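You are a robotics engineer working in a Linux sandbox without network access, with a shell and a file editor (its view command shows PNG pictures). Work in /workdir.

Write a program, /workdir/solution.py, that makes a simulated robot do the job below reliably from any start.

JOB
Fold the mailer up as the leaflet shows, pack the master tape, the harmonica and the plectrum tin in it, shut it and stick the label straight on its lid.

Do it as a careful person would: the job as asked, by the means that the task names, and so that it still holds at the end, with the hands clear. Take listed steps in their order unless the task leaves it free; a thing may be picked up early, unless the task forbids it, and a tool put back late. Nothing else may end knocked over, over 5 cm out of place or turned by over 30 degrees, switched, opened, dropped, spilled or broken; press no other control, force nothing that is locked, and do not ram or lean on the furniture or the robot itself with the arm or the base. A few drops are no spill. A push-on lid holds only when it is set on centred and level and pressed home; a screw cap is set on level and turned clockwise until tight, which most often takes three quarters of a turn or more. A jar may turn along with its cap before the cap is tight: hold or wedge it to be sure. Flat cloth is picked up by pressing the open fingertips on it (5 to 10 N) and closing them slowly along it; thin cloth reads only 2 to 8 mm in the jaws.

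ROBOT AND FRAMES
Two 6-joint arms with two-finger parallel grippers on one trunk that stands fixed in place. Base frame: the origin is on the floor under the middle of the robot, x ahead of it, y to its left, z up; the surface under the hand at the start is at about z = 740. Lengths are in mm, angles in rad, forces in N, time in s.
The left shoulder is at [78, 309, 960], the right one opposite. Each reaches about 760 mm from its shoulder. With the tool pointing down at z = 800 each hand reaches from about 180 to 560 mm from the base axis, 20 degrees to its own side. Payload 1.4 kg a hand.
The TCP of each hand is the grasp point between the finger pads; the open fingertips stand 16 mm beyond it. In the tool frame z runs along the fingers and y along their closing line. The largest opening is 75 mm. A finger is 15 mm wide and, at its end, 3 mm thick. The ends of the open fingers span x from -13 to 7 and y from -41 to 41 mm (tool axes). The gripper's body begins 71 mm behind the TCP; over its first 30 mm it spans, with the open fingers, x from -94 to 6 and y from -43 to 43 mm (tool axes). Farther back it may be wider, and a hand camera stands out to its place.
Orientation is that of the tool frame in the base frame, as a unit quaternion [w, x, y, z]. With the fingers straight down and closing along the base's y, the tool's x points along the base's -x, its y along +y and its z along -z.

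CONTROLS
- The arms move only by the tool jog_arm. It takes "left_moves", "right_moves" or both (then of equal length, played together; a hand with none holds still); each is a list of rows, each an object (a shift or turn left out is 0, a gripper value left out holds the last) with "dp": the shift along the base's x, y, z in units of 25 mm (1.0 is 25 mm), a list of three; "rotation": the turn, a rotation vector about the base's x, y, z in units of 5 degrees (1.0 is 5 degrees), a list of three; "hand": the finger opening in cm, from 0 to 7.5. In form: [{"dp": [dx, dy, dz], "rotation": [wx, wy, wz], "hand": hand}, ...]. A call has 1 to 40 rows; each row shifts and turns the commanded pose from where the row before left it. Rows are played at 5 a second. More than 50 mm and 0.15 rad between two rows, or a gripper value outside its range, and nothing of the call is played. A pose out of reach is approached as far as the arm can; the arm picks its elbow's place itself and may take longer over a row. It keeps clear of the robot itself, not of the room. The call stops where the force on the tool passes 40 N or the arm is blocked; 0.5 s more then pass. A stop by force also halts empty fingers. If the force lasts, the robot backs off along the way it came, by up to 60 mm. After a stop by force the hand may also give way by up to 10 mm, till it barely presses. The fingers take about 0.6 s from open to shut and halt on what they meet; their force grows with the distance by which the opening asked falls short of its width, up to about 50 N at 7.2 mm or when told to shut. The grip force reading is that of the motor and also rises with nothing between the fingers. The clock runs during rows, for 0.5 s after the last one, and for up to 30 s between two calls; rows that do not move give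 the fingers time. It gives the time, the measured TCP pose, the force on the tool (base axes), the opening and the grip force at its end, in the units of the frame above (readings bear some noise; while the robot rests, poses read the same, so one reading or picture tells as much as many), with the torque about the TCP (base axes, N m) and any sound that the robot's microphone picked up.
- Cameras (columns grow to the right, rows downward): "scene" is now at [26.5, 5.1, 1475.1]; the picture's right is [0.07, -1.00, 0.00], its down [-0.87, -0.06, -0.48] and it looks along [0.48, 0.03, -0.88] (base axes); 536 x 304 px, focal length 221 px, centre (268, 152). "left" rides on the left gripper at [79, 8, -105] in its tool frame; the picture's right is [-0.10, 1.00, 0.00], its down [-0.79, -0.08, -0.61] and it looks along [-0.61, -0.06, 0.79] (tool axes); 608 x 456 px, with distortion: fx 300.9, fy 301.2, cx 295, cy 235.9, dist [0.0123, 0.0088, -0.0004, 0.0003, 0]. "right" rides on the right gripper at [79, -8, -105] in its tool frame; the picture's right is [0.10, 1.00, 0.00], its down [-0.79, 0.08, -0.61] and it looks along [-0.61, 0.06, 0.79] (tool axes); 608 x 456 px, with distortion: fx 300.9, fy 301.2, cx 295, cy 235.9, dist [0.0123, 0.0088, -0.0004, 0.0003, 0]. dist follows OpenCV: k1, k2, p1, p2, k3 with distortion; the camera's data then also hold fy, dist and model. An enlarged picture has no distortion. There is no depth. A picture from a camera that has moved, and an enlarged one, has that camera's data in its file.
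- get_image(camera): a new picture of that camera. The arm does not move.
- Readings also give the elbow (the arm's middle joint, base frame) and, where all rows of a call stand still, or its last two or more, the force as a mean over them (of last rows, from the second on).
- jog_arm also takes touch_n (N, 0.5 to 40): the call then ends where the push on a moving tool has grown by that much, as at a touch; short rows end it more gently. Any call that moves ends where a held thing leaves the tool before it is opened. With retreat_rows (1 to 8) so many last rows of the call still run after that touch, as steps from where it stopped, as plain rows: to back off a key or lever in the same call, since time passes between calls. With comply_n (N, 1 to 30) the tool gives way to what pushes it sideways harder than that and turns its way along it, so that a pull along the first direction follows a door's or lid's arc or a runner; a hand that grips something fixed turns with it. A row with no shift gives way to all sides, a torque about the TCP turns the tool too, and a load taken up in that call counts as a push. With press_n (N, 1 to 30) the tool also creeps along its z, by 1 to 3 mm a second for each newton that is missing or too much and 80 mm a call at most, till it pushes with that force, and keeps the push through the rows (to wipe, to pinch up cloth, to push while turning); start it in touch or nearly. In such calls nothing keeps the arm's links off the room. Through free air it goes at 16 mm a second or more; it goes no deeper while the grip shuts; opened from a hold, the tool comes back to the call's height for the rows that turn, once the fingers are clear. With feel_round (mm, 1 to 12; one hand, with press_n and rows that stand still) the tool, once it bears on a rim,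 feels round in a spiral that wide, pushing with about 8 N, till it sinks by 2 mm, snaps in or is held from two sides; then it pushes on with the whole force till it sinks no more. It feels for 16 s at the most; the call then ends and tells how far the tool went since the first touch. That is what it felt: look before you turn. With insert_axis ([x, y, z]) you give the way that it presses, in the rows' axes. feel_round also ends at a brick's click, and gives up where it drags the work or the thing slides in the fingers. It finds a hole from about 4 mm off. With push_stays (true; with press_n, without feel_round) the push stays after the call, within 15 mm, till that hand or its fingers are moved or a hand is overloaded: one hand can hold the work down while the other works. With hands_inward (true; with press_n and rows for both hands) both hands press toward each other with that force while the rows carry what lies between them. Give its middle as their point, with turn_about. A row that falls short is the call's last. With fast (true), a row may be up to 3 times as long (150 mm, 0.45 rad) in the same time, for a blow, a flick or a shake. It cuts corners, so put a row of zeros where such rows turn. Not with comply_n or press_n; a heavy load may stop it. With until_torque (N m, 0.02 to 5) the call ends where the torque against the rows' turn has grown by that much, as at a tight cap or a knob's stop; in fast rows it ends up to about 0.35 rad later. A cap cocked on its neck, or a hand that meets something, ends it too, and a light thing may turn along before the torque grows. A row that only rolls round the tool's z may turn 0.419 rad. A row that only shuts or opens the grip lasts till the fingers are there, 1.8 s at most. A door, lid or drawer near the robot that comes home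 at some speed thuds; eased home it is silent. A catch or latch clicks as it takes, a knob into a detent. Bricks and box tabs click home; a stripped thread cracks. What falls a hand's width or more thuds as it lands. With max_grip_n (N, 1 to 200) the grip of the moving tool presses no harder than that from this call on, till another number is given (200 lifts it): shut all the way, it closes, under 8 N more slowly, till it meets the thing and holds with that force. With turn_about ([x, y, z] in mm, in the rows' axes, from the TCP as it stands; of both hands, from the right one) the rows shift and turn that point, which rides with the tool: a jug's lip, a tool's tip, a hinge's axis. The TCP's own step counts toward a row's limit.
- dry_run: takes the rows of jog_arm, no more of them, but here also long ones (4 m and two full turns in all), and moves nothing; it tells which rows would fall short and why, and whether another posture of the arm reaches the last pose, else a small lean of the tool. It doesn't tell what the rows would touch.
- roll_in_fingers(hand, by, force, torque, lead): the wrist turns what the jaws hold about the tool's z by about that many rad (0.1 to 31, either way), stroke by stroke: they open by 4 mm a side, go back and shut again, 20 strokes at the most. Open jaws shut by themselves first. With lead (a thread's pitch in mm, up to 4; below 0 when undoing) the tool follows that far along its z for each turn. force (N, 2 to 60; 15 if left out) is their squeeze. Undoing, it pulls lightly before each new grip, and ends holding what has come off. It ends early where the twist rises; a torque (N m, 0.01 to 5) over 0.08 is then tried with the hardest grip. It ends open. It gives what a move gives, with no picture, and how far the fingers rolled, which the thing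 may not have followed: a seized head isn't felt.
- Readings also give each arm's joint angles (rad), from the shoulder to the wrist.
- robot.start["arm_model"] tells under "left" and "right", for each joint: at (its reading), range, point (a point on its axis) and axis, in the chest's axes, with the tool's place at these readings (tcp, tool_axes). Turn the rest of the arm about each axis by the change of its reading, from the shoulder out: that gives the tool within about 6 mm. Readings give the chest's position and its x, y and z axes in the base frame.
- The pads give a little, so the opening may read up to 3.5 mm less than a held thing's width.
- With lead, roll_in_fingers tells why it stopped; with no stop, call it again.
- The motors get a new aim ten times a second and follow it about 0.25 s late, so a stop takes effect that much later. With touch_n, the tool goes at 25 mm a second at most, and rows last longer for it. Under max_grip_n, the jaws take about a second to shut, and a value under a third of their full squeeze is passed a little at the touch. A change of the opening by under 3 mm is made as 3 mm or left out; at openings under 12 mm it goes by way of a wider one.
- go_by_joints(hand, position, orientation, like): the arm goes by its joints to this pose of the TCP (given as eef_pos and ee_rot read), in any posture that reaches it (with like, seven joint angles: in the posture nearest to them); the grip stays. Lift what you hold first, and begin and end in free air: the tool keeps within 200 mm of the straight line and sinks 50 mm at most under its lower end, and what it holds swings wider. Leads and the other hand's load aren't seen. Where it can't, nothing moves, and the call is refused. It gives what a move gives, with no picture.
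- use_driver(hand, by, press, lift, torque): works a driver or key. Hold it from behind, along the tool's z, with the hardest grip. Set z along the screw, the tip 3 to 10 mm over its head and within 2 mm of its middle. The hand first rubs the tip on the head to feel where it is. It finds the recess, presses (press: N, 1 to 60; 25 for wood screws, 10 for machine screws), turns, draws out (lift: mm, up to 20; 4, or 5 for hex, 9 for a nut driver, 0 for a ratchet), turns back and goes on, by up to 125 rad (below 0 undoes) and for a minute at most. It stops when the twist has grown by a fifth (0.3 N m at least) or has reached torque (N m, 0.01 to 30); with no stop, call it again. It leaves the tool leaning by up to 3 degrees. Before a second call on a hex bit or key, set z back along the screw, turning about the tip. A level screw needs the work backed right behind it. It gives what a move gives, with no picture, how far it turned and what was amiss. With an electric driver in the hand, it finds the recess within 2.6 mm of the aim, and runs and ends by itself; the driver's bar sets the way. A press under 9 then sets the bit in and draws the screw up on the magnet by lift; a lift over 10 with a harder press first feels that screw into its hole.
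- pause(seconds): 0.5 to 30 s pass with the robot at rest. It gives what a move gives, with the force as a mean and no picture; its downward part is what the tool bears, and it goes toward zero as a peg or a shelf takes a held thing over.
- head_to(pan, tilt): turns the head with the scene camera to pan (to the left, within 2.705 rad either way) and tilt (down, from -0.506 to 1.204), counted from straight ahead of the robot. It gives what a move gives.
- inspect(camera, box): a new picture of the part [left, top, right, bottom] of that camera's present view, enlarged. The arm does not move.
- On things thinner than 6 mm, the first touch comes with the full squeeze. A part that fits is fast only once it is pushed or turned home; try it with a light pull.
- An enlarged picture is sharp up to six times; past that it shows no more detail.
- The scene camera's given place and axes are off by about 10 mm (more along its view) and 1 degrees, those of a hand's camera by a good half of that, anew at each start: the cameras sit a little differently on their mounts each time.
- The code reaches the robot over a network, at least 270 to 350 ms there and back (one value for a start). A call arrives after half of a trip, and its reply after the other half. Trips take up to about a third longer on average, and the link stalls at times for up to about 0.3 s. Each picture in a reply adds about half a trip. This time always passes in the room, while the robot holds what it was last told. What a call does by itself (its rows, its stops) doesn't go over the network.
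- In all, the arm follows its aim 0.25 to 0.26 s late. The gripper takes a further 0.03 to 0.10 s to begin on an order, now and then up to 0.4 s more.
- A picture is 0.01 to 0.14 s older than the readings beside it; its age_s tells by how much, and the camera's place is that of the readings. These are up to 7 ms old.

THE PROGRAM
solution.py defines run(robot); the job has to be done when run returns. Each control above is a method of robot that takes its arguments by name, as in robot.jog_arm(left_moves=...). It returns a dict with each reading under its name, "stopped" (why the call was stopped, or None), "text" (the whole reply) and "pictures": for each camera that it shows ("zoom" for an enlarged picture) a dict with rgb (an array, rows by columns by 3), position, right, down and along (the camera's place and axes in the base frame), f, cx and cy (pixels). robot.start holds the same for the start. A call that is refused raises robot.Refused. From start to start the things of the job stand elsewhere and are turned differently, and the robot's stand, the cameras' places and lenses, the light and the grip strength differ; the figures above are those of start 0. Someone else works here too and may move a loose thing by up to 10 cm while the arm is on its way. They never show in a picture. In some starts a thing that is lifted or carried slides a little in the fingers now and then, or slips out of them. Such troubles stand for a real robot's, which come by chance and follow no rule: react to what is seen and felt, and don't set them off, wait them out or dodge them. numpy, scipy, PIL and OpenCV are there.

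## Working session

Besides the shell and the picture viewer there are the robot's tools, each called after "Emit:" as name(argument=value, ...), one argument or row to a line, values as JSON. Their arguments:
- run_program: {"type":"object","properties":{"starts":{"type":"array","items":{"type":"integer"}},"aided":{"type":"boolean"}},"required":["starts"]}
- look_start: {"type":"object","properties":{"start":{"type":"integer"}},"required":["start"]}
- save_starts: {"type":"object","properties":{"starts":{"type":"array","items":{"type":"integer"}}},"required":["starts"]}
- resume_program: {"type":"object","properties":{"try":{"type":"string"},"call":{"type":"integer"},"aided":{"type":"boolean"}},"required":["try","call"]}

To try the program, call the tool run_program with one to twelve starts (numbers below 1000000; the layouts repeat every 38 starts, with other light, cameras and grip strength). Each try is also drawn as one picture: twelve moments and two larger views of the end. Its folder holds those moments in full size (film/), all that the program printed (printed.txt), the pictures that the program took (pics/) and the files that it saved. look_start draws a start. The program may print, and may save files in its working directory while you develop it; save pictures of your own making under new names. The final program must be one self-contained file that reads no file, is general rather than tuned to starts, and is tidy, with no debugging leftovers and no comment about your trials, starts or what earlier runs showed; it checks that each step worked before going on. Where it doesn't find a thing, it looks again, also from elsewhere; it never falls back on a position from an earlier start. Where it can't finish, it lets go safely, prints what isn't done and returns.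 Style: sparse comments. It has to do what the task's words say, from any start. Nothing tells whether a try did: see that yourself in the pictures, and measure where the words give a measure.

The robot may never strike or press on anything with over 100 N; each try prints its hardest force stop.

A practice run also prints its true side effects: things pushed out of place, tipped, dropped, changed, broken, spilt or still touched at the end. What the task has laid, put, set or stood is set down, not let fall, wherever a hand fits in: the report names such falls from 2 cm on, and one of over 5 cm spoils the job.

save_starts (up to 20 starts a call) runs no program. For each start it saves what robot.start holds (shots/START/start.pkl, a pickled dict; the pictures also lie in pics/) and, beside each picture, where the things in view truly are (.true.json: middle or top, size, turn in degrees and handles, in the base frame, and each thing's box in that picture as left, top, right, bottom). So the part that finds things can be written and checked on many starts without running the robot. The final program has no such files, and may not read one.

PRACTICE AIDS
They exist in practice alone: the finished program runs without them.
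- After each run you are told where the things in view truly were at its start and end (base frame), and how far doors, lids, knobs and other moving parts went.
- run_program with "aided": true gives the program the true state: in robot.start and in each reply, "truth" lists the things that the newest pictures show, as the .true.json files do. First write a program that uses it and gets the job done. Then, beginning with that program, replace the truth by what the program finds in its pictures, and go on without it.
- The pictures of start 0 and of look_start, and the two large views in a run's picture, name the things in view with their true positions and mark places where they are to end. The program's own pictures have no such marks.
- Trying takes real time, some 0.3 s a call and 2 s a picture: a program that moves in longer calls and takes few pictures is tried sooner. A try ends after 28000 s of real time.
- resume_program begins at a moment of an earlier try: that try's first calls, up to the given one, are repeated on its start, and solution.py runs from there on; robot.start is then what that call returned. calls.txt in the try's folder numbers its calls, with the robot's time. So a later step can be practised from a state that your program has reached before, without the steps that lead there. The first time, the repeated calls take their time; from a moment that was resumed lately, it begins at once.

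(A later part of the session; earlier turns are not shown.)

```bash
cd /workdir && cat lid.py pack.py label.py
```

```text
from task import *


def lid_frame(m):
    """At the lid's hinge: x to the right, y along the lid, z toward its inner side."""
    return m.T @ panel_poses(m.angles)['lid'] @ pose((0, 127.2, .5))


def leave_wall(rig, m, a):
    rig.move({a: astride(m, a, 14)}, push={a: 0 * UP}, speed=8)
    a.contact = TIP
    rig.grip(a, 34, 2)
    rig.move({a: pose(m.T[:3, :3] @ (0, -55, 90)) @ a.aim}, speed=20)


def lid_grasp(m, back=0):
    way = np.array([np.cos(np.radians(25)), -np.sin(np.radians(25)), 0])
    return placed(lid_frame(m), np.array([-55, 48, 0]) - back * way, tool_axes(way, (0, -1, 0)))


def pinch_lid(rig, m):
    L = rig.left
    go(rig, m, L, lid_grasp(m, 95), 45)
    rig.move({L: lid_grasp(m)}, speed=15, rest=1)
    rig.grip(L, 0, 4)
    log('lid pinch', L.opening, rig.angles())


def fold_tuck(rig, m):
    L, R = rig.arms
    F = lid_frame(m) @ pose((0, 110, 0))

    def at(angle, r=52, behind=2, x=25):
        y, _, z = polar(angle, r, 0, behind)
        return tip_pose(apply(F, (x, y, z)), hand_axes(R, np.interp(angle, (0, 90), (45, 30)), np.interp(angle, (0, 45, 90, 130), (4, 4, 20, 45)), 20), (6, 0, 16))

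    def push(angle, force):
        y, _, z = polar(angle + 90, force)
        return F[:3, :3] @ (0, y, z)
    go(rig, m, R, at(0, 58, 15, 105), 0)
    rig.move({R: at(0, 52, 14)}, speed=15)
    steps = [(0, 0), (12, 3), (28, 5), (45, 5), (70, 4), (90, 4), (108, 4)]
    rig.move({R: [at(angle) for angle, _ in steps]}, push={R: [push(*s) for s in steps], L: [-push(*s) for s in steps]}, speed=9, rest=20)
    log('tuck', rig.angles())
    rig.move({R: [at(85), at(60), at(45), at(35, 80, 20)]}, push={R: [push(85, 1), 0 * UP], L: 0 * UP}, speed=15)
    m.angles['tuck'] = 61
    log('tuck', rig.angles())


def fold_wing(rig, m, a, give):
    """Fold a wing in; its crease gives forward by up to so many mm."""
    way, other = -a.side, rig.arms[a is rig.left]

    def at(angle, r=44, behind=2, u=62):
        lean, twist, spin = (np.interp(angle, (0, 30, 60, 115, 154), v) for v in ((64, 64, 62, 62, 66), (14, 36, 34, 30, 34), (0, 0, -3, -17, -26)))
        x, _, z = polar(angle, r, 0, behind + max(0, twist - angle) * .4)
        F = lid_frame(m) @ pose((0, 0, give * np.interp(angle, (0, 25, 95, 125, 155), (0, .85, 1, .3, -.8))))
        return tip_pose(apply(F, ((72.3 + x) * way, u, z)), side_frame(m, a)[:3, :3] @ flap_axes(lean, twist, spin, way), (6, 0, 16))

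    def push(angle, force):
        x, _, z = polar(angle + 82, force)
        return lid_frame(m)[:3, :3] @ (x * way, 0, z)
    go(rig, m, a, at(0, 95, 12, 80), 0)
    rig.move({a: [at(0, 80, 12, 70), at(0, 44, 8)]}, speed=15)
    steps = [(0, 0), (12, 1.5), (28, 2.5), (45, 3), (70, 3.5), (95, 3.5), (120, 3.5), (140, 3.5), (156, 3.5)]
    brace = other.push
    rig.move({a: [at(angle) for angle, _ in steps]}, push={a: [push(*s) for s in steps], other: [brace - .7 * push(*s) for s in steps]}, speed=8, rest=20)
    log('wing', rig.angles())
    rig.move({a: [at(120), at(95), at(70), at(30, 90, 0, 70)]}, push={a: [push(120, 1), 0 * UP], other: brace}, speed=15)
    m.angles['wing' + a.hand[0].upper()] = 85
    log('wing', rig.angles())


def front_grasp(m, a, back=0):
    T = placed(crease(m.T, 0, -56.5, -90), polar(m.angles['front'], 46, -30 * a.side), flap_axes(3, 42, 0, a.side))
    return T @ pose((0, 0, -back))


def pinch_front(rig, m, a):
    go(rig, m, a, front_grasp(m, a, 55), 36)
    rig.move({a: front_grasp(m, a)}, speed=12, rest=1)
    rig.grip(a, 0, 3)
    rig.move({}, push={a: DOWN * 6}, rest=1)
    log('front pinch', a.opening, rig.angles())


def release(rig, a, opening, back):
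    rig.move({}, push={a: 0 * UP}, grip={a: opening}, rest=2)
    rig.move({a: a.aim @ pose((0, 0, -back))}, speed=20)


def hold_wall_top(rig, m, a):
    """One fingertip presses on the side wall's top; the other, against its outer face, keeps it on the rim."""
    def at(x, z):
        return placed(side_frame(m, a), (x, 8 * a.side, z), flap_axes(50, 5, 0, -a.side), (1, -a.side * 4.5, 16))
    go(rig, m, a, at(25, 90), 9)
    rig.move({a: [at(10, 73), at(-5, 73)]}, speed=6, rest=1)
    rig.move({a: at(-5, 71)}, push={a: DOWN * 18}, rest=1)
    log('top', rig.angles())


def shut_lid(rig, m):
    """With the jaws over the lid's front edge, one finger brings the lid down and the other steers the tuck flap in."""
    L = rig.left

    def point(angle, r, behind=0.):
        z, _, y = polar(angle, r, 0, behind)
        return np.array([0, -y, z])

    def jaws(tip, lean, y):
        return placed(m.T, tip + (5, 58, 72.5), rx(np.radians(lean)) @ ry(-.7) @ tool_axes(DOWN, (-1, 0, 0)), (5, y, 16))

    def on_tuck(lid, tuck, lean, r, on_flap, on_lid=0):
        return jaws(point(lid, 110) + point(lid + tuck, r, 2), lean, -24), m.T[:3, :3] @ (point(lid + tuck + 90, on_flap) + point(lid + 90, on_lid))

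    def on_lid(lid, u, lean, force):
        return jaws(point(lid, u, 2), lean, 24), m.T[:3, :3] @ point(lid + 90, force)
    steps = [on_tuck(0, 38, 22, 35, 0), on_tuck(0, 61, 16, 33, 0), on_tuck(5, 72, 10, 33, .8), on_tuck(9, 86, 5, 33, 2), on_tuck(8, 97, 0, 33, 2.7), on_tuck(7, 106, 0, 35, 3),
             on_tuck(15, 109, 2, 40, 2.8, 1.5), on_tuck(22, 111, 4, 41, 2.8, 2.5), on_tuck(30, 112, 7, 41, 2.8, 2.8), on_tuck(38, 113, 10, 41, 2.8, 3), on_tuck(45, 114, 14, 40, 2.8, 3),
             on_tuck(52, 114, 17, 39, 2.8, 3), on_tuck(59, 114, 20, 37, 2.8, 3), on_tuck(66, 114, 24, 35, 2.8, 3), on_tuck(71, 114, 26, 33, 2.8, 3)]
    go(rig, m, L, pose(m.T[:3, :3] @ (-20, 0, 20)) @ steps[0][0], 48)
    rig.lead(L, steps, speed=8, spin=4)
    steps = [on_lid(73, 76, 12, 3.5), on_lid(81, 82, 3, 4), on_lid(90, 88, -3, 6)]
    for T, push in steps:
        rig.move({L: T}, push={L: push}, speed=8, spin=4)
        log(apply(L.at, TIP) - apply(L.aim, TIP), rig.angles())
    rig.move({}, push={L: DOWN * 9}, rest=15); log(rig.angles())
    m.angles['lid'] = 90
    let_go(rig, L, raised(L.aim, 70)); log(rig.angles())
from lid import *

CORNER = np.array([6, 0, 16.])
LYING = TABLE + 12


def grasp_of(thing):
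    """The hand in the frame of a thing that it holds across its width."""
    lean = 15 if thing is HARMONICA else 35
    return tip_pose((0, 0, 1.5 - thing.size[2] / 2), ry(-np.radians(lean)) @ tool_axes(DOWN, (-1, 0, 0)), CORNER)


def round_tray(rig, m):
    return np.vstack([m.cloud(), obstacles(rig, 'tray')])


def facing(rig, tree, thing, T):
    """The room for taking a thing, and its frame, end for end if that suits the hand better."""
    def room(T):
        G = T @ grasp_of(thing)
        return min(ROOM, *(room_at(tree, rig.right, P, thing.size[1] + 20) for P in (G, backed(G, 75), raised(G, 45))))
    return max(((room(F), F) for F in (T, T @ level(0, 0, 180, 0))), key=lambda o: o[0] + (o[1][:2, 0] @ unit(T[:2, 3] - (60, -300))))


def pull_tray(rig, m, grasp, goal):
    R, start = rig.right, rig.tray
    go(rig, m, R, backed(start @ grasp, 50), 22)
    rig.move({R: [backed(start @ grasp, 15), start @ grasp]}, push={R: [0 * UP, DOWN]}, speed=9, rest=1)
    rig.grip(R, 0, 3)
    log('rim', R.opening)
    rig.move({R: goal @ grasp}, speed=10, spin=3, rest=2)
    note_tray(rig, goal)
    rig.grip(R, 18, 2)
    rig.move({R: backed(goal @ grasp, 50)}, push={R: 0 * UP}, speed=15)


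def plan_tray(rig, m, goals, things=()):
    """To which of the goals the tray should go for these things on it to be in reach, and how to hold it on the way."""
    start = rig.tray

    def work(rig, m, grasp, goal):
        outline = apply(goal, filled(corners(TRAY)))
        if things:
            rig.note(min(on_table(rig, goal[:3, 3]) - 50, outline[:, 0].min() - 160, rig.tree.query(outline)[0].min()))
        for thing, T in things:
            rig.note(facing(rig, rig.tree, thing, goal @ inv(start) @ T)[0])
        pull_tray(rig, m, grasp, goal)
    grasps = [(lean / 8, tip_pose((0, 147.5 * end, -2.5), rz(turn) @ ry(-np.radians(lean)) @ tool_axes(DOWN, (-1, 0, 0)), CORNER))
              for end, turn, lean in product((-1, 1), (0, np.pi), (0, 25))]
    options = [(cost + gap(goal, start)[0] / 15, (grasp, goal)) for (cost, grasp), goal in product(grasps, goals)]
    return choose(rig, m, work, options, round_tray(rig, m))


def within_reach(rig, m, thing, T):
    """The thing's frame for taking it; the tray is pulled first if the hand has no room where it lies."""
    room, T = facing(rig, cKDTree(round_tray(rig, m)), thing, T)
    log('reach', thing.name, room)
    if room < 12 and np.all(np.abs(apply(inv(rig.tray), T[:3, 3])[:2]) < (70, 150)):
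        shifts = product(range(-180, 121, 20), range(-90, 91, 30))
        (grasp, goal), better = plan_tray(rig, m, [pose((x, y, 0)) @ rig.tray for x, y in shifts], [(thing, T)])
        log('tray', (goal - rig.tray)[:2, 3], better)
        if better > room + 3:
            T = goal @ inv(rig.tray) @ T
            pull_tray(rig, m, grasp, goal)
            return facing(rig, cKDTree(round_tray(rig, m)), thing, T)[1]
    return T


def pick(rig, m, thing, T):
    R, grasp = rig.right, grasp_of(thing)
    for _ in range(4):
        T = within_reach(rig, m, thing, T)
        go(rig, m, R, backed(T @ grasp, 75), 75, rest=1)
        seen, match, share = spot(rig.look('right'), thing, LYING, T[:3, 3], 130)
        seen = seen @ level(0, 0, 180 * (seen[:3, 0] @ T[:3, 0] < 0), 0)
        shift, T = gap(seen, T), seen
        log('item', thing.name, T[:3, 3], yaw_of(T), match, share, np.array(shift), rig.truth.get(thing.name, {}).get('centre'))
        if match < .35:
            raise Failed('the %s is no longer where it was' % thing.name)
        if shift[0] < 18 and shift[1] < 12:
            break
    rig.move({R: [backed(T @ grasp, 45), backed(T @ grasp, 25)]}, grip={R: min(75, thing.size[1] + 26)}, speed=15)
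    rig.move({R: T @ grasp}, speed=8, rest=1)
    rig.show(R, 'at item')
    rig.grip(R, 0, 6, max_grip_n=25)
    R.load = apply(inv(grasp), filled(corners(thing)))
    rig.move({R: [raised(T @ grasp, z) for z in (12, 45)]}, speed=12, rest=1)
    log('grip', R.opening)
    check_grip(R, thing)


def check_grip(a, thing):
    if not -4.5 < a.opening - thing.size[1] < 3:
        raise Failed('the %s is not in the hand' % thing.name)


def put_in(rig, m, thing, height):
    R = rig.right
    place = level(0, 3, 90, 3 + height + thing.size[2] / 2)
    if thing is HARMONICA:
        place = level(0, 4, 180, 6 + height + thing.size[2] / 2) @ pose((0, 0, 0), rot((1, 0, 0), -15))

    def at(z):
        return raised(m.T @ place, z) @ grasp_of(thing)
    above = 88 - height
    go(rig, m, R, pose(-25 * m.T[:3, 1]) @ at(above + 10), rest=1)
    check_grip(R, thing)
    locate(rig, m, hands=())
    rig.look('right')
    rig.move({R: [at(above), at(25)]}, speed=12, rest=1)
    rig.move({R: at(-1)}, speed=6, rest=1)
    rig.show(R, 'down'); log(rig.truth.get(thing.name))
    R.load = R.load[:0]
    rig.grip(R, thing.size[1] + 9, max_grip_n=200)
    rig.move({R: [at(20), at(above), pose(-25 * m.T[:3, 1]) @ at(above + 10)]}, speed=14, rest=1)
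    T, match, share = spot(rig.look('right'), thing, TABLE + 3 + height + thing.size[2] / 2, m.T[:3, 3], 70)
    log('in box', (inv(m.T) @ T)[:3, 3], yaw_of(inv(m.T) @ T), match, share, rig.truth.get(thing.name))
from pack import *


def bent(angle):
    """The label's near end, turned up about the feeder's lip."""
    return pose((0, -15, 0), rx(-np.radians(angle))) @ pose((0, 15, 0))


def label_grasp(slant, flip):
    """The hand in the frame of the label's near end."""
    return tip_pose((0, -30, 0), rz(np.radians(slant)) @ tool_axes((0, 1, 0), (flip, 0, 0)))


def label_place(box):
    return box @ level(21, -1, 0, 71)


def take_label(rig, m, grasp, pitch):
    L = rig.left

    def at(y, z):
        return rig.label @ pose((0, y, z)) @ bent(pitch) @ grasp
    go(rig, m, L, at(-35, -2), 40, rest=1)
    rig.look('left')
    rig.move({L: [at(-15, -2), at(2, -2)]}, speed=7, rest=1)
    rig.move({L: at(0, 0)}, grip={L: 0}, rest=4)
    rig.look('left')
    rig.move({L: [at(0, 12), at(8, 36), at(8, 75), at(-20, 100)]}, speed=7)
    L.load = apply(inv(grasp) @ bent(8), filled(corners(LABEL)))


def plan_label(rig, m):
    """How to hold the label, and how steeply at the feeder and at the lid."""
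    def work(rig, m, grasp, up, down):
        take_label(rig, m, grasp, up)
        rig.move({rig.left: [label_place(m.T) @ pose((0, y, z)) @ bent(down) @ grasp for y, z in ((15, 65), (2, 13), (-35, 9), (-55, 35))]})
    options = [(abs(slant) / 8 + abs(up - 25) / 3 + abs(down - 25) / 3, (label_grasp(slant, flip), up, down))
               for slant, flip, up, down in product(range(-50, 31, 5), (-1, 1), (15, 25, 35, 45), (20, 25, 35))]
    plan, room = choose(rig, m, work, options, np.vstack([m.cloud(), obstacles(rig, 'feeder')]))
    log('label plan', plan[0][:3, 2], plan[0][0, 0], plan[1:], room)
    return plan


def lay_label(rig, m, grasp, pitch):
    L, R = rig.arms
    touch = 75 * np.sin(np.radians(pitch + 7))

    def at(y, z):
        return label_place(m.T) @ pose((0, y, z)) @ bent(pitch) @ grasp
    ahead = 75 - 75 * np.cos(np.radians(pitch + 7))
    go(rig, m, L, at(ahead, touch + 20), rest=1)
    for _ in range(2):
        view = rig.zoom(apply(label_place(m.T), block((-70, 70), (-70, 70), (0, 60))), 0)
        held = L.at @ inv(grasp)
        T, share = fit_block(view, LABEL, lambda x: held @ level(*x[:3], 0) @ bent(8 + x[3]), (8, 4, 6, 2))
        slip = inv(held) @ T
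        log('held label', slip[:3, 3], yaw_of(slip), share, T[:3, 3], yaw_of(T), rig.truth.get('label'))
        grasp = inv(level(*slip[:2, 3], yaw_of(slip), 0)) @ grasp
        rig.move({L: at(ahead, touch + 20)}, speed=8, rest=1)
    rig.move({L: [at(ahead, touch), at(ahead * .55, touch * .65), at(2, 13)]}, speed=5, rest=1); rig.watch('low')
    rest = tip_pose(apply(label_place(m.T), (3, 30, 0)), hand_axes(R, 35, 0, 70))
    go(rig, m, R, raised(rest, 45), 0)
    hold(rig, R, rest, 6); rig.watch('press')
    L.load = L.load[:0]
    rig.move({L: at(2, 16)}, grip={L: 12}, rest=3)
    rig.move({L: [at(-12, 11), at(-35, 9), at(-55, 35)]}, speed=6); rig.watch('back')
    stand_by(rig, m, L)
    let_go(rig, R, raised(rest, 40))


def press_label(rig, m):
    R = rig.right

    def at(y, z=0):
        return tip_pose(apply(label_place(m.T), (0, y, z)), m.T[:3, :3] @ rz(np.pi / 2) @ hand_axes(R, 0, 15))
    go(rig, m, R, at(30, 40), 28)
    for y in (30, 0, -30):
        hold(rig, R, at(y), 8)
        rig.move({}, rest=4, push={R: R.push}); rig.watch('dab')
        let_go(rig, R, at(y, 14))
    rig.move({R: at(-30, 50)})
```

```bash
cd /workdir && cat job.py devrun.py dev2.py x1.py ed.py lg.sh ends.sh rr.py
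```

```text
from label import *

HEAD_POSES = ((0, 1.), (.4, .9), (-.4, .9))


def find(rig, thing, z, near=None):
    """Look for a thing: near a place, then over the whole table with the head turned this way and that."""
    for head in (None,) * (near is not None) + HEAD_POSES:
        turned = head not in (None, HEAD_POSES[0])
        if head:
            near, reach = search(rig.turn_head(*head) if turned else rig.look('scene'), thing, z, MIDDLE, 550)[0][:3, 3], 30
        else:
            reach = 140
        size = reach + max(thing.size) / 2
        T, match, share = spot(rig.zoom((*near[:2], z) + block((-size, size), (-size, size), (0,)), 4), thing, z, near, reach)
        log('find', thing.name, T[:3, 3], yaw_of(T), match, share, [rig.truth.get(thing.name, {}).get(k) for k in ('centre', 'yaw')])
        if turned:
            rig.turn_head(*HEAD_POSES[0])
        if match > .45:
            return T
    raise Failed('the %s was not found' % thing.name)


def find_blank(rig, m):
    for head in HEAD_POSES:
        m.T = level(*MIDDLE, 0)
        if seek(rig.turn_head(*head), m, 350, 180) > .4 and calibrate_head(rig, m):
            return rig.turn_head(*HEAD_POSES[0])
    raise Failed('the mailer was not found')


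def look_round(rig, m):
    rig.swing({a: park_pose(a) for a in rig.arms}, grip={a: 75 for a in rig.arms}, rest=2)
    survey(rig, find_blank(rig, m))
    log('table', rig.table[1] + MIDDLE, rig.table[2] + MIDDLE, 'leaflet', rig.things['leaflet'][:, 0].min(initial=9e3))
    note_tray(rig, find(rig, TRAY, TABLE + 8))
    note_label(rig, find(rig, LABEL, TABLE + 75))
    for a in rig.arms:
        sight_fingers(rig, a)
        for _ in range(3):
            if calibrate_arm(rig, m, a) & (locate(rig, m, hands=()) < 6):
                break
        else:
            raise Failed('the %s hand could not see the blank well enough' % a.hand)


def back_wall(rig, m):
    bring(rig, m, slide_blank, places(408, 71, 179), fold_back_wall)
    fold_back_wall(rig, m)
    stand_by(rig, m)
    locate(rig, m, dict(back=20, lid=8))


def front_wall(rig, m):
    bring(rig, m, slide_by_floor, places(408, 31, 179), fold_front_wall)
    fold_front_wall(rig, m)
    stand_by(rig, m)
    locate(rig, m, dict(back=5, lid=5, front=20))


def right_work(rig, m):
    L, R = rig.arms
    hold_floor(rig, m, L)
    fold_ear(rig, m, R, -1)
    fold_ear(rig, m, R, 1)
    m.angles.update(back=m.angles['back'] - 8, front=m.angles['front'] - 8)
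    straighten_back(rig, m, R)
    straighten_front(rig, m, R)
    roll_side_wall(rig, m, R)
    latch_side_wall(rig, m, R)
    let_go(rig, L, pose(m.T[:3, :3] @ (-20, -5, 60)) @ L.aim)
    stand_by(rig, m, L)


def right_wall(rig, m):
    go(rig, m, rig.left, park_pose(rig.left))
    carry(rig, m, slide_path(rig, m, place_for(rig, m, places(430, -3, -91), right_work)[0]))
    stand_by(rig, m)
    locate(rig, m, dict(back=5, lid=5, front=5), (12, 12, 6))
    right_work(rig, m)


def left_work(rig, m):
    L, R = rig.arms
    fold_ear(rig, m, L, -1)
    fold_ear(rig, m, L, 1)
    roll_side_wall(rig, m, L)
    latch_side_wall(rig, m, L)


def left_wall(rig, m):
    L, R = rig.arms
    shift_by_wall(rig, m, R, place_for(rig, m, places(433, -93, -92), left_work, lambda rig, m: leave_wall(rig, m, rig.left), fold_flaps, shut)[0])
    locate(rig, m, hands=())
    left_work(rig, m)
    leave_wall(rig, m, L)
    leave_wall(rig, m, R)
    stand_by(rig, m)
    m.angles.update(front=88, back=88)
    locate(rig, m, dict(lid=8))


def pack_things(rig, m):
    R, home = rig.right, rig.tray
    for thing, height in ((TAPE, 0), (HARMONICA, 16), (TIN, 34)):
        go(rig, m, R, park_pose(R), 75, rest=1)
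        note_tray(rig, find(rig, TRAY, TABLE + 8, rig.tray[:3, 3]))
        pick(rig, m, thing, find(rig, thing, LYING, rig.tray[:3, 3]))
        put_in(rig, m, thing, height)
    if np.linalg.norm((home - rig.tray)[:2, 3]) > 25:
        home = home @ level(0, 0, 180 * (home[:3, 0] @ rig.tray[:3, 0] < 0), 0)
        pull_tray(rig, m, *plan_tray(rig, m, [home])[0])
    stand_by(rig, m)
    locate(rig, m, dict(lid=8))


def fold_flaps(rig, m):
    L, R = rig.arms
    pinch_lid(rig, m)
    fold_tuck(rig, m)
    fold_wing(rig, m, R, 0)
    pinch_front(rig, m, R)
    release(rig, L, 45, 95)
    fold_wing(rig, m, L, 13)
    release(rig, R, 36, 55)
    stand_by(rig, m)


def shut(rig, m):
    R = rig.right
    hold_wall_top(rig, m, R)
    shut_lid(rig, m)
    let_go(rig, R, raised(R.aim, 50))
    stand_by(rig, m)


def close(rig, m):
    fold_flaps(rig, m)
    locate(rig, m, dict(lid=8, tuck=8))
    shut(rig, m)
    locate(rig, m, dict(lid=8))


def stick_label(rig, m):
    L, R = rig.arms
    go(rig, m, L, park_pose(L), rest=1)
    note_label(rig, find(rig, LABEL, TABLE + 75, rig.label[:3, 3]))
    grasp, up, down = plan_label(rig, m)
    take_label(rig, m, grasp, up)
    lay_label(rig, m, grasp, down)
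    press_label(rig, m)
    stand_by(rig, m)
    T, match, share = spot(rig.zoom(m.points()), LABEL, TABLE + 72, m.T[:3, 3], 60)
    log('label', (inv(m.T) @ T)[:3, 3], yaw_of(inv(m.T) @ T), match, share)


STEPS = [look_round, back_wall, front_wall, right_wall, left_wall, pack_things, close, stick_label]
import sys, traceback
from dev2 import *
import room, plan, cal, task, lid, pack, label, job
from job import *
for mod in (room, plan, cal, task, lid, pack, label, job): mod.log=log
def main(robot, resume=None, until=None, steps=None):
    names=[f.__name__ for f in job.STEPS]
    if resume:
        g,e=DevRig.restore(robot,*resume); m=e['m']; first=names.index(resume[1])+1
    else:
        g=DevRig(robot); m=Mailer(level(*MIDDLE,0)); first=0
    try:
        for f in steps or job.STEPS[first:names.index(until)+1 if until else None]:
            log('==',f.__name__); f(g,m); g.checkpoint(f.__name__,m=m)
    except Failed as e:
        log('FAILED',e,[f'{x.name}:{x.lineno}' for x in traceback.extract_tb(e.__traceback__)[1:]])
        g.zoom(m.points()); log(g.angles())
    except Exception: log('CRASH',traceback.format_exc())
    finally: g.dump()
import pickle, os, time, sys
import rig as R_
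from rig import *
np.set_printoptions(precision=1, suppress=True, linewidth=200)
def log(*a):
    f=sys._getframe(1)
    if type(f.f_locals.get('rig')).__name__=='Rehearsal': return
    with open('log.txt', 'a') as f: print(*[round(float(x),2) if isinstance(x,(float,np.floating)) else x for x in a], file=f)
R_.log=log
SHORT={'mailer front wall':'front','mailer back wall':'back','mailer lid':'lid','mailer tuck flap':'tuck'}
for s_,n_ in (('left','L'),('right','R')):
    for a_,b_ in (('outer wall','outer'),('wall top','top'),('inner wall','inner'),('front ear','fear'),('back ear','bear'),('lid wing','wing')): SHORT[f'mailer {s_} {a_}']=b_+n_
def rundir(run):
    import glob
    return f'/workdir/runs/{run}' if os.path.isdir(f'/workdir/runs/{run}') else sorted(glob.glob(f'/workdir/runs/{run}*'))[-1]
class DevRig(Rig):
    def __init__(self, robot):
        self.n=0; self.rec=[]; self.truth={t['name']:t for t in robot.start.get('truth',[])}; self.views=[]
        super().__init__(robot)
    def call(self,name,**k):
        r=super().call(name,**k); self.n+=1
        for t in r.get('truth',[]): self.truth[t['name']]=dict(t,n=self.n)
        if r.get('stopped'): log('STOPPED',self.n,r['stopped'])
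        if name=='jog_arm':
            for l in r['text'].split('\n'):
                if not l.startswith(('stops so far','stopped in','truth','time','left_','right_','chest','head','left joints','right joints')): log('  TEXT',self.n,l[:200])
        return r
    def look(self,*a,**k):
        v=super().look(*a,**k)
        self.views.append(dict(n=self.n,cam=a[0],T=v.T.copy(),f=v.f,c=v.c,k=v.k,rgb=v.rgb,hidden=v.hidden,wood=v.wood,truth=dict(self.truth),arms=[(x.at,x.opening,x.q) for x in self.arms]))
        return v
    def play(self,*a,**k):
        try: super().play(*a,**k)
        finally: self.note()
    def note(self):
        import check
        A=[check.arm_balls(x.hand,x.at,x.opening) for x in self.arms]; d=check.ball_gap(A[0][0],A[1][0]); mg=[np.degrees(min((x.q-Q_LOW).min(),(Q_HIGH-x.q).min())) for x in self.arms]
        if d<30 or min(mg)<4: log('  TIGHT',self.n,'hands',round(d),'joint margins',np.array(mg))
        self.rec.append(dict(n=self.n,t=self.reply['time'],arms=[dict(q=x.q,lag=x.lag,at=x.at,aim=x.aim,felt=x.felt,push=x.push,way=x.way,cmd=x.command) for x in self.arms],reply={a:b for a,b in self.reply.items() if a not in('pictures','truth')}))
    def show(self,a,tag=''):
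        log(tag,self.n,a.hand[0],'tip',apply(a.at,TIP),'err',apply(a.at,TIP)-apply(a.aim,TIP),'lag',np.degrees(a.lag),'F',a.felt,'open',a.opening)
    def watch(self,tag): pass
    def angles(self):
        return ' '.join(f"{SHORT[n]}={t['now']}" for n, t in sorted(self.truth.items()) if 'now' in t and n in SHORT and t.get('n',0)>=self.n-1 and abs(t['now'])>.15)
    def dump(self):
        pickle.dump(self.rec,open('rec.pkl','wb')); pickle.dump(self.views,open('views.pkl','wb'))
    def checkpoint(self,tag,**extra):
        d={k:v for k,v in self.__dict__.items() if k not in('robot','rec','views')}
        pickle.dump((d,extra),open(f'cp_{tag}.pkl','wb')); log('CHECKPOINT',tag,'call',self.n,'t',self.reply['time'])
    @classmethod
    def restore(cls,robot,run,tag):
        import glob
        d,extra=pickle.load(open(rundir(run)+f'/cp_{tag}.pkl','rb'))
        self=cls.__new__(cls); self.__dict__.update(d); self.robot=robot; self.rec=[]; self.views=[]
        for a in self.arms: a.lost=True
        return self,extra
def load_view(d):
    v=View(dict(rgb=d['rgb'],position=d['T'][:3,3],right=d['T'][:3,0],down=d['T'][:3,1],along=d['T'][:3,2],f=d['f'][0],fy=d['f'][1],cx=d['c'][0]+.5,cy=d['c'][1]+.5,dist=d['k']))
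    v.hidden=d['hidden']; v.wood=d.get('wood'); return v

def tool_at(box,point,z,x,tip=TIP):
    R=box[:3,:3]@tool_axes(z,x)
    return pose(apply(box,point)-R@np.array(tip,float),R)
from devrun import *
BASE=[(7,0,-10,7),(11,0,8,7),(15,0,25,2),(18,10,25,2),(20,19,25,2)]
TW=[(2.5,0,2,7),(6,0,16,7),(10,0,30,5),(13,10,30,2),(17,19,28,2)]
TW2=[(1.5,0,2,7),(4.5,0,16,7),(7.5,0,30,5),(10,10,32,2),(15,19,28,2)]
MIX=[(5,0,0,7),(10,0,14,7),(14,0,28,4),(17,10,28,2),(20,19,25,2)]
def attempt(rig,a,F,way,reach,name,steps,lean=9,squeeze=6,speed=6,spin=6,opening=0,down=1,start=(-10,7)):
    tip=np.array([-7,2.8*way if not opening else -way*opening/2,13]); push=-squeeze*F[:3,0]
    def at(x,z,lean,twist=start[0],spin=start[1]): return placed(F,(x,0,z),flap_axes(lean,twist,spin,way),tip)
    def radius(): return np.hypot(*apply(inv(F)@a.at,tip)[::2])
    rig.move({a:at(reach+10,16,lean)},speed=20,grip={a:opening})
    rig.move({a:[at(reach+8,z,lean) for z in (8,-1.5)]},push={a:[0*UP,DOWN]},speed=5)
    z00=apply(inv(F)@a.at,tip)[2]
    rig.move({a:at(reach-3,-1.5,lean)},push={a:-3*F[:3,0]+1.5*DOWN},rest=1)
    r0=radius(); z0=apply(inv(F)@a.at,tip)[2]
    rig.move({a:at(r0,z0,lean)},push={a:push+DOWN*down},rest=1)
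    r=radius(); z1=apply(inv(F)@a.at,tip)[2]
    rig.move({a:[at(np.sqrt(r*r-z*z),z+z1+.5,lean+l*(28-lean)/19,t,s) for z,l,t,s in steps]},push={a:push},speed=speed,spin=spin)
    ok=radius()>r-9
    log('TRY',a.hand[0],name,'OK' if ok else 'no',r0-reach,r-reach,'z',z00,z0,z1,'jump',radius()-r,rig.angles())
    rig.move({a:[at(reach+4,12,20,20) if ok else raised(a.aim,6),at(reach+15,16 if ok else 35,lean)]},push={a:0*UP},speed=15)
def trials(rig,m,a):
    F,way=side_frame(m,a),-a.side
    go(rig,m,a,over_edge(F,way,145.4,0),0)
    for rep in range(3):
        for name,steps,k in [('base9',BASE,{}),('tw9',TW,{}),('tw4',TW,dict(lean=4)),('tw14',TW,dict(lean=14)),('tw2-9',TW2,{}),('mix9',MIX,{}),
            ('twsq4',TW,dict(squeeze=4)),('twdown0',TW,dict(down=0)),('padtw',TW,dict(opening=60,lean=6))]:
            attempt(rig,a,F,way,145.4,name,steps,**k)
def exp(rig,m):
    trials(rig,m,rig.right)
def go_on(robot,run,tag,steps):
    g,e=DevRig.restore(robot,run,tag); m=e['m']
    for a in g.arms: a.lost=False
    try:
        for f in steps: log('==',f.__name__); f(g,m); g.checkpoint(f.__name__,m=m)
    except Failed as e: log('FAILED',e,[f'{x.name}:{x.lineno}' for x in traceback.extract_tb(e.__traceback__)[1:]])
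    except Exception: log('CRASH',traceback.format_exc())
    finally: g.dump()
def sub(f,a,b,n=1):
    s=open(f).read(); assert s.count(a)>=1,(f,a); open(f,'w').write(s.replace(a,b) if n==0 else s.replace(a,b,n))
def cut(f,a,b,new):
    s=open(f).read(); i=s.index(a); j=len(s) if b is None else s.index(b,i+1); open(f,'w').write(s[:i]+new+s[j:])
#!/bin/bash
d=runs/$1; [ -n "$1" -a -d $d ] || d=$(ls -d runs/${1}* | tail -1); echo $d; grep -v ^travel $d/log.txt | sed -E 's/ (fear|bear|outer|top|inner)[LR]=[-0-9.]+//g'
#!/bin/bash
# ends.sh RUN N: last N log lines of each start
for d in runs/${1}*; do echo "#### $d"; grep -v '^travel' $d/log.txt | grep -v '^sight' | tail -${2:-4} | cut -c1-${3:-230}; done
import sys,pickle,glob
from dev2 import *
d=rundir(sys.argv[1]); rec=pickle.load(open(d+'/rec.pkl','rb')); a,b=int(sys.argv[2]),int(sys.argv[3]); hs=sys.argv[4] if len(sys.argv)>4 else 'lr'
for r in rec:
    if a<=r['n']<=b:
        print(r['n'],round(r['t']),*[f"| {h} tip{apply(x['at'],TIP).round().astype(int)} e{(apply(x['at'],TIP)-apply(x['aim'],TIP)).round().astype(int)} lag{np.degrees(x['lag']).round(1)} F{x['felt'].round().astype(int)} p{x['push'].round().astype(int)}" for h,x in zip('lr',r['arms']) if h in hs])
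```

```bash
cd /workdir && ./ends.sh 074 5 260; cat p1.py p2.py layouts.py
```

```text
#### runs/074_start0
locate [374.8  85.1] -156.78 {} moved [-1.5  1.1 -0. ] sd [1.1 1.  0.2] 713 722
   truth [364.0, 93.0, 742.0] -156.0 bearR=0.2 fearR=0.6 tuck=0.3
  TEXT 75 right hand out of reach, approached as far as the arm can: row 12 (row 12: the arm would meet the robot's body; short by 7.0 mm and 0.017 rad)
FAILED a hand could not get to its aim ['back_wall:48', 'bring:167', 'slide_blank:151', 'slide:144', 'drag:185', 'move:55', 'play:33', 'play:92']
bearR=0.2 fearR=0.7 tuck=0.3
#### runs/074_start1
  TEXT 219 heard: click, click
latch 0 9.6 2 bearL=89.5 fearL=89.5 innerL=98.5 outerL=89.8 topL=81.8 bearR=89.5 fearR=89.5 innerR=100.5 outerR=89.7 topR=79.9
  TEXT 227 right hand out of reach, approached as far as the arm can: row 5 (row 5: the arm would meet the other arm; short by 20.0 mm and 0.017 rad)
FAILED a hand could not get to its aim ['left_wall:97', 'leave_wall:13', 'move:55', 'play:33', 'play:92']
fearL=89.5 innerL=97.0 outerL=89.7 topL=82.4 bearR=89.5 fearR=89.5 innerR=100.5 outerR=89.7 topR=78.8
#### runs/074_start11
== stick_label
find label [423.9 310.3 815. ] 107.73 0.99 1.0 [[439.0, 303.0, 815.0], -72.0]
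label plan [0. 1. 0.] -1.0 (25, 25) 13.83
FAILED the left arm found no free way ['stick_label:149', 'take_label:23', 'go:28', 'travel:135']
front=89.3 lid=91.3 bearR=89.6 fearR=89.9 innerR=101.3 wingR=98.1 outerR=89.7 topR=78.0 tuck=88.3
#### runs/074_start12
sweep (90, 121, 14, 54, 25, 1) back=88.0 front=88.5 innerL=6.1 outerL=85.7 topL=6.8 bearR=89.7 fearR=89.7 innerR=98.0 outerR=90.1 topR=82.3
squeezed 20.2 bearL=89.8 fearL=89.8 innerL=69.9 outerL=89.5 topL=93.5 bearR=89.5 fearR=89.5 innerR=97.9 outerR=89.8 topR=82.5
  TEXT 211 left hand out of reach, approached as far as the arm can: row 1 (row 1: the arm can't take that pose from this posture; short by 0.0 mm and 0.052 rad)
FAILED a hand could not get to its aim ['left_wall:95', 'left_work:88', 'latch_side_wall:181', 'grip:148', 'play:33', 'play:92']
bearL=89.4 fearL=89.4 innerL=67.5 outerL=89.1 topL=92.0 bearR=89.5 fearR=89.5 innerR=97.9 outerR=89.7 topR=82.5
#### runs/074_start14
locate [365.9 141. ] -96.91 {} moved [-0.4  1.   0. ] sd [1.  1.  0.2] 711 737
   truth [368.0, 138.0, 741.0] -98.0 
  TEXT 61 right hand out of reach, approached as far as the arm can: row 5 (row 5: the arm would meet the robot's body; short by 8.0 mm and 0.035 rad)
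FAILED a hand could not get to its aim ['back_wall:48', 'bring:167', 'slide_blank:151', 'slide:144', 'drag:185', 'move:55', 'play:33', 'play:92']
topR=0.4
#### runs/074_start20
  TEXT 231 heard: click, click
latch 0 9.4 2 bearL=89.5 fearL=89.5 innerL=98.2 outerL=89.8 topL=82.1 bearR=89.5 fearR=89.5 innerR=102.3 outerR=89.8 topR=78.1
  TEXT 239 right hand out of reach, approached as far as the arm can: row 6 (row 6: the arm would meet the other arm; short by 15.0 mm and 0.035 rad)
FAILED a hand could not get to its aim ['left_wall:97', 'leave_wall:13', 'move:55', 'play:33', 'play:92']
fearL=89.5 innerL=97.0 wingL=0.3 outerL=89.6 topL=82.3 fearR=89.5 innerR=102.1 outerR=89.7 topR=77.2
#### runs/074_start21
locate [408.4 -16.4] -101.75 {} moved [0.3 1.3 0.1] sd [1.1 1.  0.2] 566 590
   truth [402.0, -11.0, 741.0] -102.0 
  TEXT 61 left hand out of reach, approached as far as the arm can: row 3 (row 3: the arm would meet the robot's body; short by 12.0 mm and 0.035 rad)
FAILED a hand could not get to its aim ['back_wall:48', 'bring:167', 'slide_blank:151', 'slide:144', 'drag:185', 'move:55', 'play:33', 'play:92']

#### runs/074_start26
locate [451.3 110. ] -86.67 {} moved [-0.8  1.4  0. ] sd [1.  0.9 0.1] 723 738
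   truth [449.0, 102.0, 741.0] -87.0 
  TEXT 61 right hand out of reach, approached as far as the arm can: row 16 (row 16: the arm would meet the robot's body; short by 7.0 mm and 0.035 rad)
FAILED a hand could not get to its aim ['back_wall:48', 'bring:167', 'slide_blank:151', 'slide:144', 'drag:185', 'move:55', 'play:33', 'play:92']
front=0.2 topL=0.5 innerR=0.2 topR=-0.2
#### runs/074_start3
locate [364.6 127.5] -120.55 {} moved [ 0.1  0.6 -0. ] sd [1.1 1.  0.2] 577 589
   truth [357.0, 145.0, 741.0] -119.0 
  TEXT 61 left hand out of reach, approached as far as the arm can: row 2 (row 2: the arm would meet the robot's body; short by 7.0 mm and 0.0 rad)
FAILED a hand could not get to its aim ['back_wall:48', 'bring:167', 'slide_blank:151', 'slide:144', 'drag:183', 'move:55', 'play:33', 'play:92']

#### runs/074_start5
label plan [-0.2  1.   0. ] -0.98 (25, 25) 13.45
held label [-11.4  -2.2  -1.3] -0.47 0.97 [396.  -68.3 863. ] -98.86 {'name': 'label', 'centre': [397.0, -50.0, 862.0], 'size': [64.0, 90.0, 0.0], 'yaw': -98.0, 'tilt': 32, 'foot_top_z': [839.0, 886.0], 'n': 414}
held label [ 1.1 -0.4 -1.5] 0.55 1.0 [399.4 -79.2 863.1] -97.32 {'name': 'label', 'centre': [401.0, -61.0, 862.0], 'size': [64.0, 90.0, 0.0], 'yaw': -97.0, 'tilt': 32, 'foot_top_z': [838.0, 885.0], 'n': 416}
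label [19.9  1.  72. ] 179.88 0.73 1.0
CHECKPOINT stick_label call 442 t 1107.7
#### runs/074_start8
  TEXT 255 heard: click, click
latch 0 9.6 2 bearL=89.6 fearL=89.6 innerL=98.2 outerL=89.9 topL=82.2 bearR=89.5 fearR=89.5 innerR=98.5 outerR=89.7 topR=81.8
  TEXT 263 right hand out of reach, approached as far as the arm can: row 6 (row 6: the arm would meet the other arm; short by 15.0 mm and 0.035 rad)
FAILED a hand could not get to its aim ['left_wall:97', 'leave_wall:13', 'move:55', 'play:33', 'play:92']
fearL=89.5 innerL=96.9 outerL=89.7 topL=82.4 bearR=89.5 fearR=89.5 innerR=98.4 wingR=0.2 outerR=89.7 topR=80.9
#### runs/074_start9
locate [398.1  63.1] -90.11 {} moved [0.5 1.7 0. ] sd [1.  0.9 0.1] 763 779
   truth [386.0, 60.0, 741.0] -91.0 
  TEXT 61 right hand out of reach, approached as far as the arm can: row 10 (row 10: the arm would meet the robot's body; short by 6.0 mm and 0.035 rad)
FAILED a hand could not get to its aim ['back_wall:48', 'bring:167', 'slide_blank:151', 'slide:144', 'drag:185', 'move:55', 'play:33', 'play:92']

from c3 import *
import time,sys
import room, plan, cal, task, lid, pack, label, job
from job import *
for mod in (room, cal, task, lid, pack, label, job): mod.log=lambda *a:0
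plan.log=print
def scene(s):
    g,v=start_view(s); survey(g,v); t=layout(s); g.truth={}
    if len(g.things['leaflet'])<2000: g.things['leaflet']=np.vstack([g.things['leaflet'],filled(block((800,801),(-200,200),(740,1100)))])
    a=np.array(t['master tape']['centre']); h=np.array(t['harmonica']['centre'])
    p=t.get('purple post tray'); note_tray(g,level(*p['centre'][:2],p['yaw']-90*(p['size'][0]>200),748) if p else level(*h[:2],np.degrees(np.arctan2(*(a-h)[1::-1]))+90,748))
    note_label(g,level(*t['label']['centre'][:2],t['label']['yaw'],815))
    return g,Mailer(level(*t['mailer']['centre'][:2],t['mailer']['yaw'])),t
FULL=lambda n:{k+n:90 for k in ('outer','top','inner','fear','bear')}
if __name__=='__main__':
  for s in map(int,sys.argv[1:]):
    g,m,t=scene(s); t0=time.time(); o=[]
    plan.log=lambda *a:o.append(f'{a[2].round().astype(int)} {a[3]:.0f} r{a[5]:.0f}' if a[0]=='place' else f'({a[1]}/{a[2]} {a[5]:.0f} {a[6]:.0f} {a[7]:.0f})')
    goal,_=place_for(g,m,places(408,71,179),fold_back_wall); worst=99; tree=cKDTree(obstacles(g))
    for _ in range(9):
        if gap(goal,m.T)[0]<1 and gap(goal,m.T)[1]<1: break
        path=slide_path(g,m,goal); end,poses=press_spots(g,m,path)
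        for T in path[:len(poses[g.left])-1]: m.T=T; worst=min(worst,tree.query(m.cloud())[0].min())
    o.append(f'w{worst:.0f}')
    print(s,' | '.join(o),'%.0fs'%(time.time()-t0),flush=True)
from p1 import *
for s in map(int,sys.argv[1:]):
    g,m,t=scene(s); t0=time.time(); o=[]
    plan.log=lambda *a:o.append(f'{a[2].round().astype(int)} {a[3]:.0f} r{a[5]:.0f}')
    place_for(g,m,places(408,51,179),fold_back_wall); m.angles=dict(back=84); place_for(g,m,places(408,51,179),fold_front_wall)
    m.angles={}; place_for(g,m,places(408,51,179),fold_back_wall,fold_front_wall)
    print(s,' | '.join(o),'label',g.label[:2,3].round(),'tray',g.tray[:2,3].round(),round(yaw_of(g.tray)),'%.0fs'%(time.time()-t0),flush=True)
from dev2 import *
import json,glob
def layout(s):
    t={}
    for f in sorted(glob.glob(f'/workdir/shots/{s}/pics/*.true.json')):
        for x in json.load(open(f))['things']: t.setdefault(x['name'],x)
    return t
def rect(t):
    a,b=t['size'][0]/2,t['size'][1]/2
    return apply(level(*t['centre'][:2],t['yaw']),[(a,b,0),(-a,b,0),(-a,-b,0),(a,-b,0)])
if __name__=='__main__':
    tiles=[]
    for s in range(38):
        t=layout(s); st=pickle.load(open(f'shots/{s}/start.pkl','rb')); v=View(st['pictures']['scene'])
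        k=5.5; Y,X=np.meshgrid(700-k*np.arange(236),1000-k*np.arange(180))
        uv=v.project(np.stack([X,Y,0*X+740],-1)).astype('f4')
        im=cv2.remap(v.rgb,uv[...,0],uv[...,1],cv2.INTER_LINEAR)
        px=lambda p:np.round(np.c_[(700-p[:,1])/k,(1000-p[:,0])/k]).astype(np.int32)
        for n in('label feeder','purple post tray'):
            if n in t: cv2.polylines(im,[px(rect(t[n]))],True,(255,255,0))
        for n,P in panel_poses({}).items():
            cv2.polylines(im,[px(apply(level(390,0,-90)@P,[(x,y,0) for x,y in PANELS[n][3]]))],True,(255,0,0))
        cv2.putText(im,f"{s} {t['mailer']['yaw']:.0f}" if 'mailer' in t else str(s),(2,14),0,.5,(255,255,255),1)
        tiles.append(im)
    tiles+=[tiles[0]*0]*2
    cv2.imwrite('view/a.png',np.vstack([np.hstack(tiles[i:i+8]) for i in range(0,40,8)])[...,::-1])
```

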